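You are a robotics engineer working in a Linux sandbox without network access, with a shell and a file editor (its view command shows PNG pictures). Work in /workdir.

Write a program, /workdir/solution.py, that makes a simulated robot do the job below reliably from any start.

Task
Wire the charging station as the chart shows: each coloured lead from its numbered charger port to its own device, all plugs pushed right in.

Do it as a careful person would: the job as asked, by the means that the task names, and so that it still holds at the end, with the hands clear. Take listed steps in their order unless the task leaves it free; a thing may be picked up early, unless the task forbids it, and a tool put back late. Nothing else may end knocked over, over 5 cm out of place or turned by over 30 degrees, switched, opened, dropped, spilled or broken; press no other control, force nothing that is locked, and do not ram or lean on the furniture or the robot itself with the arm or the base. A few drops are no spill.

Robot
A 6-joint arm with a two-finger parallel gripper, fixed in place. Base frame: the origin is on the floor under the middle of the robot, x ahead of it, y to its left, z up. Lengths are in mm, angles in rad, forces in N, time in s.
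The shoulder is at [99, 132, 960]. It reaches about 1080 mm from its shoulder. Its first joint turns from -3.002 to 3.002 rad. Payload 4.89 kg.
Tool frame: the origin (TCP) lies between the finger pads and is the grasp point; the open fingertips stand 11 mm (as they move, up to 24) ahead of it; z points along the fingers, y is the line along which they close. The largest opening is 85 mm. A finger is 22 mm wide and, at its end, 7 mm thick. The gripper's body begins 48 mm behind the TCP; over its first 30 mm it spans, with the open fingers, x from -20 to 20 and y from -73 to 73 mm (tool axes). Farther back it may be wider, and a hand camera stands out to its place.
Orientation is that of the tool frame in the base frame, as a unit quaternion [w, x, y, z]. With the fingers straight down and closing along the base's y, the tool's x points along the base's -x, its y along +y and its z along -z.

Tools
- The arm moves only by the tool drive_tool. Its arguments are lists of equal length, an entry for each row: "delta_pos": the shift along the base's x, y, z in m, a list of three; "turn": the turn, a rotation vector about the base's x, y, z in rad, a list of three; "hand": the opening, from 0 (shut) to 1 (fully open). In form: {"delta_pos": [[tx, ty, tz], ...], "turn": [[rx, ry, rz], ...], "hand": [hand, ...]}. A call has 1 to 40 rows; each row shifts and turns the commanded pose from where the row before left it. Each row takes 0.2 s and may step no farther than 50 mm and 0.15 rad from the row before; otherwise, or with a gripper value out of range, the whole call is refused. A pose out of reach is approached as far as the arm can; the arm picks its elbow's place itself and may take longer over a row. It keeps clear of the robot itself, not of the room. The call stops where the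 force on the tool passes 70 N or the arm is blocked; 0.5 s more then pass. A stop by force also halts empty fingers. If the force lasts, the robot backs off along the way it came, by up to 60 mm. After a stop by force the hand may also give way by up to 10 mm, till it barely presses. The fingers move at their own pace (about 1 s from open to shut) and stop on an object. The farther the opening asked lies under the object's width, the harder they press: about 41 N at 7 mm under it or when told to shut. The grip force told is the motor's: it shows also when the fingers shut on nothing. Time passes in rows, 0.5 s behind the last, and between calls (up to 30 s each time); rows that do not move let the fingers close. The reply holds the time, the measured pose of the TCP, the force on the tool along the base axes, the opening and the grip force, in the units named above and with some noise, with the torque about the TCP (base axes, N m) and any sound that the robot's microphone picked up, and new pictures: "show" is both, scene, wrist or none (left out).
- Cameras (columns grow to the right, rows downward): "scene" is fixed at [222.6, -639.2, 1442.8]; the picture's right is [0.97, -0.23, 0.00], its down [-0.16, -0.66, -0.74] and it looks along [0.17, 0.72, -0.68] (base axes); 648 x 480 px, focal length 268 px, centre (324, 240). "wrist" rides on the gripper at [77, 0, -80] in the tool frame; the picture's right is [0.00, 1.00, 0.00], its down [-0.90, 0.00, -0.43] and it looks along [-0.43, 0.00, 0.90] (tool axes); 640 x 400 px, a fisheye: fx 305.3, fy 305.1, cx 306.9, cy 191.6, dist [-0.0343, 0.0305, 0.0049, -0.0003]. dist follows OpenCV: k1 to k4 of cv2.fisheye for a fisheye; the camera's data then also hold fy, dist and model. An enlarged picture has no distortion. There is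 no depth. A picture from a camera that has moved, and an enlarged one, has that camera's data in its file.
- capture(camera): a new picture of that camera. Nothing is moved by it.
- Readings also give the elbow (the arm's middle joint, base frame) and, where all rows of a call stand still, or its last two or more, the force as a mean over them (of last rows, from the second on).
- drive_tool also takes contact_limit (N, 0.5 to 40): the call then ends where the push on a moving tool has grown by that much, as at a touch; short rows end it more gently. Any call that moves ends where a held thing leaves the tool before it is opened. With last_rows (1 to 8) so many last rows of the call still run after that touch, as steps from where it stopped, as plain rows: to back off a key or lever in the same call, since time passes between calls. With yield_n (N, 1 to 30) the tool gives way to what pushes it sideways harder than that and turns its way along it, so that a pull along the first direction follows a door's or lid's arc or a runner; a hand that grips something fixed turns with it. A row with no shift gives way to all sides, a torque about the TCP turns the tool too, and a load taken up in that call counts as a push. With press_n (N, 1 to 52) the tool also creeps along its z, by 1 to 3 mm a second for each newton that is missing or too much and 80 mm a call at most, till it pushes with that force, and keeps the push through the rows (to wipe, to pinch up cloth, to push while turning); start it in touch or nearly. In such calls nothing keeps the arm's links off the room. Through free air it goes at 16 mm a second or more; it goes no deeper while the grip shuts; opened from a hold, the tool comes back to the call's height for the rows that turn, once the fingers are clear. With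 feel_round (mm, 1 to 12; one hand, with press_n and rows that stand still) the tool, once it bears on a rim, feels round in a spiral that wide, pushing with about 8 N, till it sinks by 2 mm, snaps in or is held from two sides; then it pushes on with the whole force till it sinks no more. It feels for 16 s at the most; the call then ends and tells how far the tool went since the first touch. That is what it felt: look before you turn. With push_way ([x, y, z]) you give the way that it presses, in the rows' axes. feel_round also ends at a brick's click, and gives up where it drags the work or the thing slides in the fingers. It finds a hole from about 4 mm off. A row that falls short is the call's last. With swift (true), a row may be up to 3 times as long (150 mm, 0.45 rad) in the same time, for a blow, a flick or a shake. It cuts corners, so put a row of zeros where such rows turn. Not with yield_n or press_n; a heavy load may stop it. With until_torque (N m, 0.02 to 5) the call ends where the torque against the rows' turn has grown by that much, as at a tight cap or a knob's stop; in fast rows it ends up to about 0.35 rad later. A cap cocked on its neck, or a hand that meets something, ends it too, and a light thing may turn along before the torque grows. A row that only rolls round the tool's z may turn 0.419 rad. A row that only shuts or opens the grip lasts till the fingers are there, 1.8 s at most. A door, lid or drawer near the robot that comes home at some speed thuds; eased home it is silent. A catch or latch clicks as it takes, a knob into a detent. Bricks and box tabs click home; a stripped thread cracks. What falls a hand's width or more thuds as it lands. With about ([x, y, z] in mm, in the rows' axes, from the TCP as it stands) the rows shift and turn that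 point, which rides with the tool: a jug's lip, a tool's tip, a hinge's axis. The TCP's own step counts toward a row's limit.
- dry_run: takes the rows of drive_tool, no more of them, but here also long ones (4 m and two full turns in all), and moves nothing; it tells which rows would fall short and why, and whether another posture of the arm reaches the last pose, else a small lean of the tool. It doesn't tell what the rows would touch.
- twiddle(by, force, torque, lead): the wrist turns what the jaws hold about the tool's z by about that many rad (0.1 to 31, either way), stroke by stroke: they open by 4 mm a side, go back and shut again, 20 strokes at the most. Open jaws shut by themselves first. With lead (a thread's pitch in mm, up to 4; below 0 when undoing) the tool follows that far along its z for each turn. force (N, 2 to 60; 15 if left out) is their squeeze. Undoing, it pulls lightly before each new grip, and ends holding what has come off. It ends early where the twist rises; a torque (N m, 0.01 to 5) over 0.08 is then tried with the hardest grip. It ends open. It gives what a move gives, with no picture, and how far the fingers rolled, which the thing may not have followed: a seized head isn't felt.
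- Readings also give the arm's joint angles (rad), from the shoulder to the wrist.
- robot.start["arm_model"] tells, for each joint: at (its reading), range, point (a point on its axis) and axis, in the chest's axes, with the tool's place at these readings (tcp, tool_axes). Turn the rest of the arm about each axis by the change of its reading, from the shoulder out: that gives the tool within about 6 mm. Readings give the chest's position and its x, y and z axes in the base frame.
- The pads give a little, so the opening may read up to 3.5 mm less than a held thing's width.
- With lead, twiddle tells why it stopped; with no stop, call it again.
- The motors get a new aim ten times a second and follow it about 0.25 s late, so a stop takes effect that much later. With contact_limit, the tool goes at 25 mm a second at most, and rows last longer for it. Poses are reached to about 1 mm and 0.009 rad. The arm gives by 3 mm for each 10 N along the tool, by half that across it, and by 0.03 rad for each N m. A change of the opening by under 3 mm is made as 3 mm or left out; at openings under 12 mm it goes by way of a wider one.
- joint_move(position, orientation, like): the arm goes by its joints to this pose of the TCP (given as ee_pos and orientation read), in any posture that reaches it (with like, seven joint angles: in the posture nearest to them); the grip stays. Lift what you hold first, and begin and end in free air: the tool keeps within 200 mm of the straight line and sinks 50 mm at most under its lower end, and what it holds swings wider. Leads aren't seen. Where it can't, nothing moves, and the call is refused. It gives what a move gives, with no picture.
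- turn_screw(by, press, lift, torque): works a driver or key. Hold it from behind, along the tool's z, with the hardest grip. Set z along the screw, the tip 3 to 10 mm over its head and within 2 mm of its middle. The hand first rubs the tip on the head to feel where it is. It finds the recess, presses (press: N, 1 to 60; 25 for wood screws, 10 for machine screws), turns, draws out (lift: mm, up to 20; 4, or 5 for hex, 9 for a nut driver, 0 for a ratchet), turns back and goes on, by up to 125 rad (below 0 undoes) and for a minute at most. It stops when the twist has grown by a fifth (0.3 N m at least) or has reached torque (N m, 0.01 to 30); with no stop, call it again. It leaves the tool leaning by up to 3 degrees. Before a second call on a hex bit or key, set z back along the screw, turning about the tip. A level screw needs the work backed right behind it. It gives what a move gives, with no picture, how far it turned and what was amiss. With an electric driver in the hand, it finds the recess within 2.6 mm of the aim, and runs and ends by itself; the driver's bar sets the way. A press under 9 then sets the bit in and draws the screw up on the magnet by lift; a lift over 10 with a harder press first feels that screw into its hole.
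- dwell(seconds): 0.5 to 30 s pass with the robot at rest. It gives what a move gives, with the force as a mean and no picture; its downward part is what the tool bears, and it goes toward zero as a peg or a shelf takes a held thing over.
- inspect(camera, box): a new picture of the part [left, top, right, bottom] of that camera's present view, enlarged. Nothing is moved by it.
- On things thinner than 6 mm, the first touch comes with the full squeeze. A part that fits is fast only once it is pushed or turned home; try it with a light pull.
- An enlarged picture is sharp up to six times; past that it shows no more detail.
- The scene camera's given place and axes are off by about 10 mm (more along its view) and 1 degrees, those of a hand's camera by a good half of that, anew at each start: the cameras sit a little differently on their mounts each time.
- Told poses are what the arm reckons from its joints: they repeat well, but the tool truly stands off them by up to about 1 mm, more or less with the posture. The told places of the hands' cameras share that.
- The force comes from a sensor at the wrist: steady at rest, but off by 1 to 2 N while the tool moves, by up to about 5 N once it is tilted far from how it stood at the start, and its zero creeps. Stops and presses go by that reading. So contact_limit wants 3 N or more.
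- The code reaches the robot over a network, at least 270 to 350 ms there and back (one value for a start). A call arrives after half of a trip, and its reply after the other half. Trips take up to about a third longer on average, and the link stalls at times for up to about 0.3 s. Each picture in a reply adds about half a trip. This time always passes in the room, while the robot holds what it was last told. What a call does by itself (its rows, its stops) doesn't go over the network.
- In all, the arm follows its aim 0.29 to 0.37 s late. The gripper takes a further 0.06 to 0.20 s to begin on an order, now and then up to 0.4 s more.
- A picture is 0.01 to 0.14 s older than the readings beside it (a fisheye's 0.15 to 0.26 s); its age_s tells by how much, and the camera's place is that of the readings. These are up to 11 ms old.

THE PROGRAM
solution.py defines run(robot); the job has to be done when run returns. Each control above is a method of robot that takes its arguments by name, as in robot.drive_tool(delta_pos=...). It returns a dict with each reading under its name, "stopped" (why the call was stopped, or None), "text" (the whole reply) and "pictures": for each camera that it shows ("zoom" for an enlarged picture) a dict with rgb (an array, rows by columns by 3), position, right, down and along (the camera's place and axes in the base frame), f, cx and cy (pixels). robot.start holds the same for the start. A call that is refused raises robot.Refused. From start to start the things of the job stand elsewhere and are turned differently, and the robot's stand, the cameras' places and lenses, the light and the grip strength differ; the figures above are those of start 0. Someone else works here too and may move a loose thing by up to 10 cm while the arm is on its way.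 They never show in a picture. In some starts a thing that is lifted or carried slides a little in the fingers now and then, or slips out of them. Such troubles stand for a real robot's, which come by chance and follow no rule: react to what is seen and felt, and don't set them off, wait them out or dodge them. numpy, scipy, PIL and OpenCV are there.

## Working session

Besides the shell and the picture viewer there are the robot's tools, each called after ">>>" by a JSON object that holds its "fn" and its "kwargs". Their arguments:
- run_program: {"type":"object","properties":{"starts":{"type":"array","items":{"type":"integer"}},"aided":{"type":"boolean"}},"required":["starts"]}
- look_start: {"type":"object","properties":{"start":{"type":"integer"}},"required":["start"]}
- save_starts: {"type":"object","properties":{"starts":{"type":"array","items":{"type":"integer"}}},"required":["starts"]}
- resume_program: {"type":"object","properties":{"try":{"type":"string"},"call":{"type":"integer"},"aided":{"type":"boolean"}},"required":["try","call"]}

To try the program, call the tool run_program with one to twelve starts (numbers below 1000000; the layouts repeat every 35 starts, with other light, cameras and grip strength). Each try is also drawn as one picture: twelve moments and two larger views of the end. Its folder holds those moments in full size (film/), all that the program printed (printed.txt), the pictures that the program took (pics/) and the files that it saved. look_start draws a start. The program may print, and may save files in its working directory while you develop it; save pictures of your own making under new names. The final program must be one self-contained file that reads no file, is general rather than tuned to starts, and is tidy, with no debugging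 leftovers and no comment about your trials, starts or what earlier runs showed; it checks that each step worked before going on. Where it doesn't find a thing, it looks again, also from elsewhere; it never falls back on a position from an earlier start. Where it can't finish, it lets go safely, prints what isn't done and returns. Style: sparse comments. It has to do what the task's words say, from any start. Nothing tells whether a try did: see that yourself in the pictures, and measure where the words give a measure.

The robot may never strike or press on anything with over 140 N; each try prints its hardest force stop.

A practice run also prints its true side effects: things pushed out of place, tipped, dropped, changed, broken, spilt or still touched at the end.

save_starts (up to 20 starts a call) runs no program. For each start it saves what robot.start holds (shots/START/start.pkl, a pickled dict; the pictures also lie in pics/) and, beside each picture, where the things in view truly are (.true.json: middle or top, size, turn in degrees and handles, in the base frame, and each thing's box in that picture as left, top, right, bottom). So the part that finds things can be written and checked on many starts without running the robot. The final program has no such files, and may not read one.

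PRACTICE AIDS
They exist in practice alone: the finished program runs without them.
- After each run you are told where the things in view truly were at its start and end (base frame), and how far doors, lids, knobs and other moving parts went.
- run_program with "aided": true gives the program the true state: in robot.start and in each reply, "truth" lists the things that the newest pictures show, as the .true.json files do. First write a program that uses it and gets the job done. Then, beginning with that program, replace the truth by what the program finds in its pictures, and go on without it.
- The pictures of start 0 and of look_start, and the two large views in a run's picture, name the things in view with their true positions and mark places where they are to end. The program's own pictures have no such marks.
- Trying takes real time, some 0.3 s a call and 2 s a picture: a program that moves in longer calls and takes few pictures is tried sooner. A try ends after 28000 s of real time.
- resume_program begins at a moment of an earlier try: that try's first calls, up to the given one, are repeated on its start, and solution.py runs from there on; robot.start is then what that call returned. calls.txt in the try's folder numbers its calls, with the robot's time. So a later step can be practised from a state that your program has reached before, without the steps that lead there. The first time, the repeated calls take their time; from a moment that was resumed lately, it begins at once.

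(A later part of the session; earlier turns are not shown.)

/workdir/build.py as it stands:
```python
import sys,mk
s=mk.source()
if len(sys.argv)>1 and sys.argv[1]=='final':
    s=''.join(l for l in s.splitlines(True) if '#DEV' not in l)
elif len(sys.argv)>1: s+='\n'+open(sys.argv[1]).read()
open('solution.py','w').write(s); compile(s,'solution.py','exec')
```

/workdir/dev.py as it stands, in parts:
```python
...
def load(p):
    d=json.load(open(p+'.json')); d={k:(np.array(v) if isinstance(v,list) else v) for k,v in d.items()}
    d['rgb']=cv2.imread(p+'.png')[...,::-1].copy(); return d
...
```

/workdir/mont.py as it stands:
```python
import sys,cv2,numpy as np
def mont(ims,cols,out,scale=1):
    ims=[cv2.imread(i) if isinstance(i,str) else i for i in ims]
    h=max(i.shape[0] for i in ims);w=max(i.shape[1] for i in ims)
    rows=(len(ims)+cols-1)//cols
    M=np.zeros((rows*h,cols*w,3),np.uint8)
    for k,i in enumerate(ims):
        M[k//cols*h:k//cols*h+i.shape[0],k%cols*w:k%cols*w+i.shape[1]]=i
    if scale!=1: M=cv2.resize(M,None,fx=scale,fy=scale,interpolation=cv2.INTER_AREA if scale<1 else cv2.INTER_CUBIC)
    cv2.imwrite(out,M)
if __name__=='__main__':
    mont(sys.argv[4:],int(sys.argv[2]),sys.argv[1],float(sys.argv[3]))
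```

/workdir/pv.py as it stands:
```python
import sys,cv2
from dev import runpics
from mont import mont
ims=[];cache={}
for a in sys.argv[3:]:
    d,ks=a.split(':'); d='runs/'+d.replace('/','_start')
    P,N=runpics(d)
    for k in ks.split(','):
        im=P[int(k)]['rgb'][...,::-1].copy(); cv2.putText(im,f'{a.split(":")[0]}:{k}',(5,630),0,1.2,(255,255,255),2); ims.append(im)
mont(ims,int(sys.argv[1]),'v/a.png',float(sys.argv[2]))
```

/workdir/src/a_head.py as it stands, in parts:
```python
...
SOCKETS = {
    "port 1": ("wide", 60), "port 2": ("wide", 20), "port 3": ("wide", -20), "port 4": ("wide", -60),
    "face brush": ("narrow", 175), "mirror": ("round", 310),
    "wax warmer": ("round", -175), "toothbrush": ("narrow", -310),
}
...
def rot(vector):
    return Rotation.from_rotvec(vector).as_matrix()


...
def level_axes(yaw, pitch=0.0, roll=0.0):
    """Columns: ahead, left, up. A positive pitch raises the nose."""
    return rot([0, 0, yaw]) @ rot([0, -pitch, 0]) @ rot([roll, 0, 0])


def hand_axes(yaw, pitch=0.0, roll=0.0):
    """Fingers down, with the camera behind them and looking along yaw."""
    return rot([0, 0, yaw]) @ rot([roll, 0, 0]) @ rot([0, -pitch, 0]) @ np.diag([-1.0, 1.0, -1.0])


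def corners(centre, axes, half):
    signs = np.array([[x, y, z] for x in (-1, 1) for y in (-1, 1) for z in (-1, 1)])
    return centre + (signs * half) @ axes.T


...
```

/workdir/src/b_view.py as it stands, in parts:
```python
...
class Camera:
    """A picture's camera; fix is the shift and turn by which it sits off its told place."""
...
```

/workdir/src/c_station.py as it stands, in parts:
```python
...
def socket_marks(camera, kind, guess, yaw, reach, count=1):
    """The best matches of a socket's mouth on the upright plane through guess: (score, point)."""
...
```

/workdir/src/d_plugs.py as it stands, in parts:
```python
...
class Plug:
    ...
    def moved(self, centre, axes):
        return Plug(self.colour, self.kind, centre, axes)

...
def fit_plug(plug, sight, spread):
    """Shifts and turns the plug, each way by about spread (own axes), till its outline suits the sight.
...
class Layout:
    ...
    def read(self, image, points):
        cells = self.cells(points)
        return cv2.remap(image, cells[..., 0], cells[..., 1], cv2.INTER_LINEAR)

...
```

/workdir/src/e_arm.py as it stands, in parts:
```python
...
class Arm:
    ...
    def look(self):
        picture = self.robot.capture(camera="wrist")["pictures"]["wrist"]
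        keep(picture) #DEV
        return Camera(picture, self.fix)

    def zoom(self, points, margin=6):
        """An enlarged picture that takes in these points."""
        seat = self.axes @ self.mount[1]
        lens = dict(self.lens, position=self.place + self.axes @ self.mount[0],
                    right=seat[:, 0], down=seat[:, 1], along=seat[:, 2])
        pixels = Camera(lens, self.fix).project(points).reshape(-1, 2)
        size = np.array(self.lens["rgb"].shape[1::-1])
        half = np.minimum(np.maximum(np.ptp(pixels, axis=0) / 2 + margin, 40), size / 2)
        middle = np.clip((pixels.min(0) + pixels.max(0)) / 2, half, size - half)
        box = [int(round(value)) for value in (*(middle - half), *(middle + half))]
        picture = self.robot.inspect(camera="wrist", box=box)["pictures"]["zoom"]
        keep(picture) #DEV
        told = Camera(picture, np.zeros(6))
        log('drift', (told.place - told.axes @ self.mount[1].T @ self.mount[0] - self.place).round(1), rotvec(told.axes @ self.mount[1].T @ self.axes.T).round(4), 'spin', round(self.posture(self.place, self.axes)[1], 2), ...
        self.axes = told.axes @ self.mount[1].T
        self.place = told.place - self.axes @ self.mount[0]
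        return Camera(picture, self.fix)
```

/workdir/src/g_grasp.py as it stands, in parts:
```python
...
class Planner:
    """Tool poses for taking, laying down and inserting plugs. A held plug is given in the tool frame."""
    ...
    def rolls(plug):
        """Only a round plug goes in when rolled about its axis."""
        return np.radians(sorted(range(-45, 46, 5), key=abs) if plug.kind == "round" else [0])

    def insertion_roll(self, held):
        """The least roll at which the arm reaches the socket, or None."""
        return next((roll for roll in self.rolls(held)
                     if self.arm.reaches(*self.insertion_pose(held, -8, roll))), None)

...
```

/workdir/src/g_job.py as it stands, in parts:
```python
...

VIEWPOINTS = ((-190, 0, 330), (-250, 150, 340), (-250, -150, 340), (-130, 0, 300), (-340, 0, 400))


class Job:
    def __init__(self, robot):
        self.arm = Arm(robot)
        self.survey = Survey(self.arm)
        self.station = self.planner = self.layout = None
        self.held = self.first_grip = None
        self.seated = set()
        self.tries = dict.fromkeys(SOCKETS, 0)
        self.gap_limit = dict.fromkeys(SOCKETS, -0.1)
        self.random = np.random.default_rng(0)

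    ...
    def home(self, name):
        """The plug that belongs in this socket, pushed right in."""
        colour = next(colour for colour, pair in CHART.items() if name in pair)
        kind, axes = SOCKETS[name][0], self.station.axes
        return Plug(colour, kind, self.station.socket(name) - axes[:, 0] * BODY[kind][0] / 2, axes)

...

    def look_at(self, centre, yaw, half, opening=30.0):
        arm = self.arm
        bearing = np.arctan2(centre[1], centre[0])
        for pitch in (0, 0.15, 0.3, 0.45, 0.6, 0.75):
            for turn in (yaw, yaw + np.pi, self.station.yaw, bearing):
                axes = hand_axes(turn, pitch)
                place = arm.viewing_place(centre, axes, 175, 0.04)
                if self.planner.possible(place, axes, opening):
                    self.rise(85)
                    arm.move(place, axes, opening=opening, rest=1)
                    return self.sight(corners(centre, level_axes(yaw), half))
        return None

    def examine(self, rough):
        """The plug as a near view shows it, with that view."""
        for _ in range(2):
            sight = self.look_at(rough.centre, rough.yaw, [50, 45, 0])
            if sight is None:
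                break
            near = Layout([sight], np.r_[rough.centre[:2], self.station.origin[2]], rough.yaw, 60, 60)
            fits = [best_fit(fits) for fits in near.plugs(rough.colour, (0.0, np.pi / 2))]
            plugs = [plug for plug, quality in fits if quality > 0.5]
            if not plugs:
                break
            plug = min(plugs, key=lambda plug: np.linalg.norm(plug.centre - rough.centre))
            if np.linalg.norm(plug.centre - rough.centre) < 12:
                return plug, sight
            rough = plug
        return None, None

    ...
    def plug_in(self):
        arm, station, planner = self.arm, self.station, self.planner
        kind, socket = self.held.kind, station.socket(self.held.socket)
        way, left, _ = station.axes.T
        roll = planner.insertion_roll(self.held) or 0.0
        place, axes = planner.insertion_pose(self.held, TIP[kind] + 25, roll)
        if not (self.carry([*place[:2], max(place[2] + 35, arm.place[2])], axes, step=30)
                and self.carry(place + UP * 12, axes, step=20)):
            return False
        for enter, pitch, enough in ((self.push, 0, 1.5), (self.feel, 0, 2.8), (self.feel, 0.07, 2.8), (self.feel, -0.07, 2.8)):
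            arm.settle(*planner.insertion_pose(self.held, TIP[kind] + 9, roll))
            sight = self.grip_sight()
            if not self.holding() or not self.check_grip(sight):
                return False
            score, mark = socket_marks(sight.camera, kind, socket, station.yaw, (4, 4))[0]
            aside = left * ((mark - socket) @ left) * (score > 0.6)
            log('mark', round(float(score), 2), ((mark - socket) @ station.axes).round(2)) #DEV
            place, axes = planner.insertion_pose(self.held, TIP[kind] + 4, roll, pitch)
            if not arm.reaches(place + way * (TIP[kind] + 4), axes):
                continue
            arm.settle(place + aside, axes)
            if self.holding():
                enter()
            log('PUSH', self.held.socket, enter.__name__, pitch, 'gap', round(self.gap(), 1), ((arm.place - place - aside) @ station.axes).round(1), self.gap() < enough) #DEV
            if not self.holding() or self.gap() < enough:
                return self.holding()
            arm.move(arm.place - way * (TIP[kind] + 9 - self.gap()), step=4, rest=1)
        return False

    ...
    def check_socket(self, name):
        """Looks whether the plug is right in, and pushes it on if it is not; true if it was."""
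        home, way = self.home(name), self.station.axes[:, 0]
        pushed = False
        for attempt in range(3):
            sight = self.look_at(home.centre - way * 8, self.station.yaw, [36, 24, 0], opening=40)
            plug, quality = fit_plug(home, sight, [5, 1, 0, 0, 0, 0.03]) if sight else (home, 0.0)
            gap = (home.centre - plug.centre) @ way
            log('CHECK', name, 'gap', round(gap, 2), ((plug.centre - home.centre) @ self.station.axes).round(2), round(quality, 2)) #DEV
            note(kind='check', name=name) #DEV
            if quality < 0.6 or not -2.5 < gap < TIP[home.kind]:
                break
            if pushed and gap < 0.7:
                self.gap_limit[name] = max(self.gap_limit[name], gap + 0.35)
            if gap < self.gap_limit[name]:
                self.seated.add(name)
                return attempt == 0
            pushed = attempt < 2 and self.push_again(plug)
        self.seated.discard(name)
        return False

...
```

View /workdir/runs/012_start3/film.png

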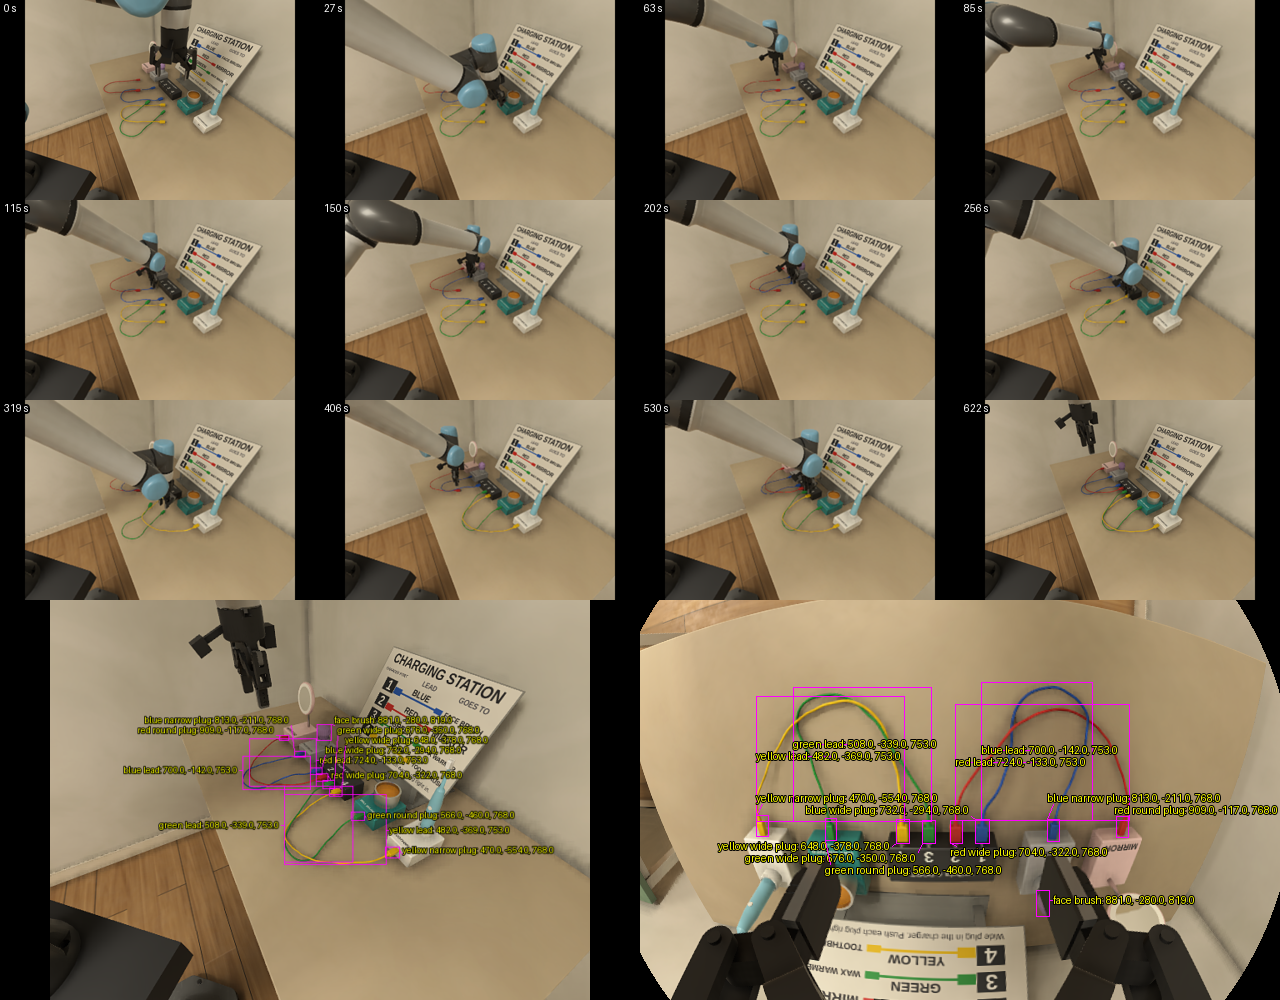

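```bash
cd /workdir && for s in 1 3 6 7 8 11; do echo $s; grep -h drift runs/012_start$s/log.txt | tr -d '[]' | awk '{x+=$2;y+=$3;z+=$4;xx+=$2*$2;n++} END{print x/n,y/n,z/n,sqrt(xx/n-(x/n)^2)}'; done; grep -n -B3 -A8 'GRASP port 3' runs/012_start7/log.txt | cut -c1-220 | head -5; awk '/GRASP port 3/{f=1} f{print; n++} n>48{exit}' runs/012_start7/log.txt | cut -c1-230
```

```text
1
0.862319 0.0884058 -0.0231884 0.483376
3
1.29901 0.148515 -0.0792079 0.561556
6
0.768116 0.55942 -0.084058 0.426136
7
1.20215 0.527957 -0.225806 0.560142
8
-0.976471 0.526471 -0.122059 0.454752
11
-0.679412 0.435294 -0.0941176 0.372021
89-drift [ 1.6  0.9 -0.3] [-0.0004 -0.0018  0.0002] spin 0.3 0.3
90-spot green 1.5 wide [727.  367.3 746.1] -47 [0.98, 0.61]
91-near green wide covered False upright True
92:GRASP port 3 0.0 insert [-3.   0.  19.4] 28.0 None
93-move [723.7 367.6 817. ] [-0.3  0.1  0.6] [-0.001 -0.003  0.004] [-0.2 -0.1  0.1] 27.7 {}  []
GRASP port 3 0.0 insert [-3.   0.  19.4] 28.0 None
move [723.7 367.6 817. ] [-0.3  0.1  0.6] [-0.001 -0.003  0.004] [-0.2 -0.1  0.1] 27.7 {}  []
move [723.9 367.4 795.7] [-0.   0.   0.2] [-0.001 -0.003  0.004] [-0.1  0.1  0.6] 27.7 {}  []
move [723.7 367.5 778.8] [-0.2  0.1 -0.7] [-0.002 -0.001  0.004] [ 0.1 -0.6  0.2] 27.7 {'contact_limit': 6}  []
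move [723.2 367.6 765.1] [-0.7  0.1 -0.4] [-0.001 -0.003  0.004] [ 0.1 -0.   0.4] 27.7 {'contact_limit': 5}  []
move [723.3 367.6 765.2] [-0.7  0.2 -0.3] [-0.001 -0.003  0.004] [ 0.3 -0.2  0.6] 17.9 {}  []
PIC 15
drift [ 1.5  0.7 -0.3] [0.0001 0.0003 0.    ] spin 0.29 0.295
taken [-0.22 -1.51  0.  ] 0.89
move [711.5 369.7 819.7] [-0.4  0.2 -0.2] [-0.001 -0.003  0.004] [ 0.  -0.3 -0.5] 17.9 {}  []
move [739.5 381.1 822.6] [-0.6 -0.7 -0.1] [-0.004  0.001  0.001] [-0.3 -0.6 -0.1] 17.9 {}  []
move [739.9 381.4 800.1] [-0.1 -0.4  0.4] [-0.004  0.001  0.001] [-0.2 -0.5  0. ] 17.9 {}  []
move [755.8 381.8 787.7] [-0.2  0.  -0. ] [-0.004  0.001  0.001] [-0.2 -0.2 -0.1] 17.9 {}  []
PIC 16
drift [ 1.   0.6 -0. ] [ 0.0017 -0.0008 -0.0017] spin 0.28 0.276
grip -0.0 0.1 -0.2 0.9
mark 0.9 [-0.   -0.43  0.06]
move [760.9 381.3 788.2] [-0.1 -0.   0.5] [-0.004  0.001  0.001] [ 0.1 -0.4 -0.4] 17.9 {}  []
move [766.2 381.5 787.4] [-22.1   0.2  -0.3] [-0.006  0.007  0.003] [-1.1 -0.1  0.1] 17.9 {'contact_limit': 25} stopped in row 8: the force on the tool changed by as much as was asked; the commanded pose now lies on the row's line
PUSH port 3 push 0 gap 8.0 [ 5.1  0.1 -0.3] False
move [756.5 381.6 787.2] [ 0.3  0.1 -0.2] [ 0.008 -0.01   0.   ] [ 0.8 -0.3 -0.1] 17.9 {}  []
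move [755.8 381.6 788.4] [-0.3 -0.2  0.7] [-0.004  0.003 -0.003] [ 0.6 -0.  -0.1] 17.9 {}  []
move [755.8 381.5 787.2] [-0.2 -0.3 -0.5] [-0.004  0.003 -0.003] [0.5 0.1 0.1] 17.9 {}  []
PIC 17
drift [ 1.2  0.7 -0. ] [ 0.0018 -0.0019 -0.0003] spin 0.28 0.279
grip -0.0 -0.3 1.8 0.91
mark 0.91 [-0.   -0.43  0.04]
move [761.  381.4 787.5] [-0.1  0.1 -0.2] [-0.004  0.003 -0.003] [ 0.1 -0.1 -0.1] 17.9 {}  []
move [764.2 381.6 787.5] [-0.   0.3 -0.2] [-0.004  0.003 -0.003] [-0.2 -0.5 -0.3] 17.9 {'contact_limit': 5}  []
move [776.6 380.5 788.6] [12.4 -0.8  0.9] [-0.026  0.096 -0.   ] [-10.5  -1.1   1.2] 17.9 {'press_n': 24, 'feel_round': 6, 'push_way': [0.7058058306237204, -0.7084053426235295, 0.0]} stopped in row 4: it sank and bears again, or i
move [778.2 381.  787.6] [-11.7   0.5  -1. ] [-0.003  0.012 -0.   ] [ 2.2  0.2 -3.5] 17.9 {'contact_limit': 25} stopped in row 7: the force on the tool changed by as much as was asked; the commanded pose now lies on the row's line
PUSH port 3 feel 0 gap -2.1 [17.2 -0.3 -0.1] True
move [777.7 380.8 788.1] [-0.6 -0.1  0.5] [-0.002 -0.012  0.   ] [ 0.5 -0.2 -0.9] 26.0 {}  []
move [779.9 381.3 818.9] [-0.6 -0.4  0.9] [-0.002 -0.012  0.   ] [ 0.1 -0.5 -0.9] 26.0 {}  []
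move [779.7 381.3 825.8] [-0.2 -0.1  0.2] [-0.001 -0.009  0.   ] [-0.2 -0.2 -0.9] 26.0 {}  []
move [764.5 383.2 841. ] [-0.7 -0.4  1.4] [ 0.001 -0.008  0.001] [ 0.4 -0.2 -0.1] 40.0 {}  []
PIC 18
drift [ 1.4  0.3 -0.6] [ 0.0017 -0.0009 -0.001 ] spin 0.27 0.274
CHECK port 3 gap -0.83 [0.83 0.05 0.  ] 0.96
move [ 601.8  400.2 1069.5] [ 0.3 -0.4 -1.1] [ 0.002 -0.004 -0.001] [ 0.1 -0.  -0.4] 85.1 {}  []
PIC 19
drift [1.4 0.7 0.2] [ 0.0001 -0.0001  0.0005] spin 0.36 0.361
PIC 20
drift [-0.  -0.1 -0. ] [ 0.  0. -0.] spin 0.36 0.361
spot blue 1.5 narrow [730.1 556.9 746.1] -44 [0.72, 0.77]
spot blue 1.49 wide [728.6 434.7 746.1] -37 [0.84, 0.66]
spot red 1.5 round [640.3 595.  746.6] -14 [0.62, 0.81]
spot red 1.48 wide [700.8 492.3 746.1] -21 [0.8, 0.59]
spot green 1.49 round [722.8 248.3 746.6] -48 [0.64, 0.73]
```

```bash
cd /workdir && python3 - <<'E'
import pickle,numpy as np,glob
from scipy.spatial.transform import Rotation as R
for s in (0,1,3,7):
    st=pickle.load(open(f'shots/{s}/start.pkl','rb'))
    p=st['pictures']['wrist']; w,x,y,z=st['orientation']; A=R.from_quat([x,y,z,w]).as_matrix()
    print(s,st['ee_pos'],st['orientation'],p['position'],((np.array(p['position'])-st['ee_pos'])@A).round(2),(A.T@np.column_stack([p['right'],p['down'],p['along']])).round(4).tolist())
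E
```

```text
0 [553.5, -7.7, 1082.7] [0.0, 0.001, 1.0, 0.0] [ 476.3   -8.9 1161.8] [ 77.2   -1.35 -79.1 ] [[-0.0006, -0.9031, -0.4294], [1.0, -0.0004, -0.0006], [0.0004, -0.4294, 0.9031]]
1 [405.0, -429.5, 1080.4] [0.0, 0.0, 1.0, 0.0] [ 328.4 -430.9 1159.7] [ 76.6  -1.4 -79.3] [[-0.0006, -0.9025, -0.4306], [1.0, -0.0012, 0.0013], [-0.0017, -0.4306, 0.9025]]
3 [450.2, -428.6, 1040.0] [0.0, 0.0, 1.0, 0.0] [ 374.1 -430.  1119.4] [ 76.1  -1.4 -79.4] [[0.0012, -0.9027, -0.4303], [1.0, 0.002, -0.0016], [0.0023, -0.4303, 0.9027]]
7 [583.0, 120.3, 1086.3] [0.0, 0.0, 1.0, 0.0] [ 507.1  119.1 1165.6] [ 75.9  -1.2 -79.3] [[-0.0006, -0.9018, -0.432], [1.0, -0.0002, -0.0011], [0.0009, -0.432, 0.9018]]
```

```bash
cd /workdir && python3 - <<'E'
import re
p='src/e_arm.py'; s=open(p).read()
a=s.index("        told = Camera(picture, np.zeros(6))\n"); b=s.index("        return Camera(picture, self.fix)",a)
s=s[:a]+s[b:]
open(p,'w').write(s)
p='src/g_job.py'; s=open(p).read()
s=s.replace("""            if pushed and gap < 0.7:
                self.gap_limit[name] = max(self.gap_limit[name], gap + 0.35)
            if gap < self.gap_limit[name]:
                self.seated.add(name)
""","""            if gap < self.gap_limit[name] or (pushed and gap < 0.7):
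                if pushed or name not in self.seated:
                    self.gap_limit[name] = max(GAP_LIMIT, gap + 0.45)
                self.seated.add(name)
""")
s=s.replace("dict.fromkeys(SOCKETS, -0.1)","dict.fromkeys(SOCKETS, GAP_LIMIT)")
s=s.replace("(-340, 0, 400))\n","(-340, 0, 400))\nGAP_LIMIT = -0.1\n")
open(p,'w').write(s)
E
python3 build.py; ls runs/012_start7; head -c 600 runs/012_start7/calls.txt; grep -n "CHECK\|PUSH\|^grip\|^mark" runs/012_start7/log.txt | sed -n 18,60p
```

```text
calls.txt
film
film.png
log.txt
notes.pkl
pics
printed.txt
solution.py
1 1.1 s drive_tool
2 4.0 s drive_tool
3 4.3 s capture
4 8.1 s drive_tool
5 8.5 s inspect
6 11.1 s drive_tool
7 11.4 s inspect
8 14.2 s drive_tool
9 14.6 s inspect
10 17.5 s drive_tool
11 18.0 s inspect
12 21.2 s drive_tool
13 21.6 s inspect
14 24.7 s drive_tool
15 25.1 s inspect
16 27.4 s drive_tool
17 27.7 s inspect
18 31.2 s drive_tool
19 31.5 s inspect
20 34.2 s drive_tool
21 34.5 s inspect
22 38.4 s drive_tool
23 38.8 s inspect
24 39.3 s inspect
25 42.0 s drive_tool
26 45.5 s drive_tool
27 49.1 s drive_tool
28 51.1 s drive_tool
29 53.6 s drive_tool
30 53.9 s inspect
31 54.5 s inspect
32 63237:CHECK wax warmer gap -0.6 [0.6  0.38 0.  ] 0.96
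273:grip -0.0 0.1 -0.2 0.91
274:mark 0.92 [ 0.   -0.52  0.18]
279:PUSH port 4 push 0 gap -0.5 [13.8 -0.9 -0.3] True
286:CHECK port 4 gap -0.8 [0.8  0.03 0.  ] 0.98
322:grip 0.1 -0.6 2.9 0.78
323:mark 0.48 [ 0.   -0.51 -0.47]
327:grip 0.1 -0.6 2.6 0.78
328:mark 0.47 [ 0.   -0.17  0.3 ]
332:grip 0.1 -0.6 2.9 0.78
333:mark 0.46 [ 0.   -0.43 -0.  ]
338:PUSH mirror feel 0.07 gap -0.5 [16.4 -1.4  1.8] True
345:CHECK mirror gap -0.17 [ 0.17 -0.86  0.  ] 0.65
382:grip 0.1 0.3 -1.4 0.76
383:mark 0.52 [-0.    0.31  0.36]
387:PUSH face brush push 0 gap 6.1 [ 4.2  0.1 -0.1] False
392:grip 0.1 0.2 -1.2 0.78
393:mark 0.62 [0.   0.52 0.6 ]
400:PUSH face brush feel 0 gap -0.5 [12.  -2.1  1.9] True
407:CHECK face brush gap -0.73 [0.73 0.18 0.  ] 0.98
444:grip 0.0 0.1 0.5 0.9
445:mark 0.88 [ 0.   -0.33  0.4 ]
448:PUSH port 1 push 0 gap 8.1 [ 5.   0.  -1.1] False
454:grip -0.0 -0.6 3.0 0.9
455:mark 0.88 [-0.   -0.14  0.07]
460:PUSH port 1 feel 0 gap 2.0 [14.1 -1.4  1.9] True
467:CHECK port 1 gap 4.64 [-4.64  0.26  0.  ] 0.98
478:CHECK port 1 gap -0.16 [0.16 0.05 0.  ] 0.96
515:grip 0.1 0.2 -0.0 0.91
516:mark 0.85 [ 0.   -0.32  0.21]
520:PUSH port 2 push 0 gap 8.4 [4.8 0.3 0.1] False
525:grip 0.1 -0.3 1.7 0.91
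526:mark 0.85 [-0.   -0.47  0.2 ]
532:PUSH port 2 feel 0 gap -2.2 [17.2 -0.9 -0.2] True
539:CHECK port 2 gap -0.87 [0.87 0.16 0.  ] 0.93
543:CHECK port 1 gap -0.25 [ 0.25 -0.07  0.  ] 0.96
547:CHECK port 2 gap -0.72 [0.72 0.27 0.  ] 0.94
551:CHECK port 3 gap -0.72 [0.72 0.   0.  ] 0.97
555:CHECK port 4 gap -0.94 [0.94 0.02 0.  ] 0.97
559:CHECK face brush gap -0.79 [0.79 0.2  0.  ] 0.98
563:CHECK mirror gap 0.24 [-0.24 -1.37  0.  ] 0.65
574:CHECK mirror gap -0.02 [ 0.02 -0.05  0.  ] 0.88
578:CHECK wax warmer gap -0.68 [0.68 0.32 0.  ] 0.97
```

```bash
cd /workdir && python3 pv.py 3 0.6 012/7:41,45,73,74 012/1:23,24
```

```text
(no output)
```

View /workdir/v/a.png

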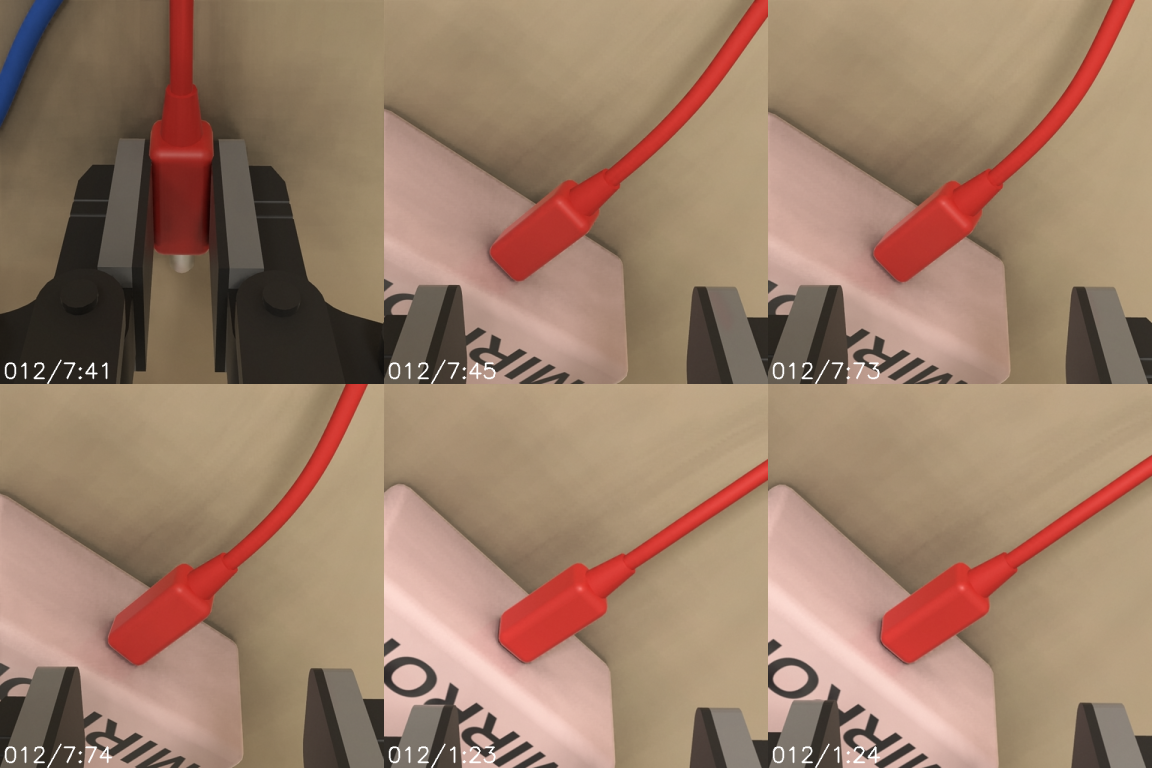

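```bash
cd /workdir && python3 - <<'E'
p='src/g_job.py'; s=open(p).read()
def rep(a,b):
    global s
    assert s.count(a)==1,a
    s=s.replace(a,b)
rep("""    def look_at(self, centre, yaw, half, opening=30.0):
        arm = self.arm
        bearing = np.arctan2(centre[1], centre[0])
        for pitch in (0, 0.15, 0.3, 0.45, 0.6, 0.75):
            for turn in (yaw, yaw + np.pi, self.station.yaw, bearing):
                axes = hand_axes(turn, pitch)
""","""    def look_at(self, centre, yaws, half, opening=30.0):
        \"\"\"A near view of a box that heads the first of these ways, from as straight above as can be.\"\"\"
        arm = self.arm
        for pitch in np.arange(0, 0.8, 0.1):
            for yaw in yaws:
                axes = hand_axes(yaw, pitch)
""")
rep("return self.sight(corners(centre, level_axes(yaw), half))","return self.sight(corners(centre, level_axes(yaws[0]), half))")
rep("""            sight = self.look_at(rough.centre, rough.yaw, [50, 45, 0])
""","""            bearing = np.arctan2(rough.centre[1], rough.centre[0])
            sight = self.look_at(rough.centre, (rough.yaw, rough.yaw + np.pi, self.station.yaw, bearing), [50, 45, 0])
""")
rep("""            sight = self.look_at(home.centre - way * 8, self.station.yaw, [36, 24, 0], opening=40)
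            plug, quality = fit_plug(home, sight, [5, 1, 0, 0, 0, 0.03]) if sight else (home, 0.0)
""","""            sight = self.look_at(home.centre - way * 8, [self.station.yaw], [36, 24, 0], opening=40)
            if sight is None:
                break
            guesses = [home.moved(home.centre, home.axes @ rot([roll, 0, 0])) for roll in Planner.rolls(home)[::3]]
            plug, quality = max((fit_plug(guess, sight, [5, 1, 0, 0, 0, 0.03]) for guess in guesses),
                                key=lambda fit: fit[1])
""")
rep("""            score, mark = socket_marks(sight.camera, kind, socket, station.yaw, (4, 4))[0]
""","""            roll = planner.insertion_roll(self.held) or roll
            score, mark = socket_marks(sight.camera, kind, socket, station.yaw, (4, 4))[0]
""")
open(p,'w').write(s)
E
python3 build.py; python3 -c "
import numpy as np
print(sorted(range(-45,46,5),key=abs)[::3])"
```

```text
[0, -10, 15, -25, 30, -40, 45]
```

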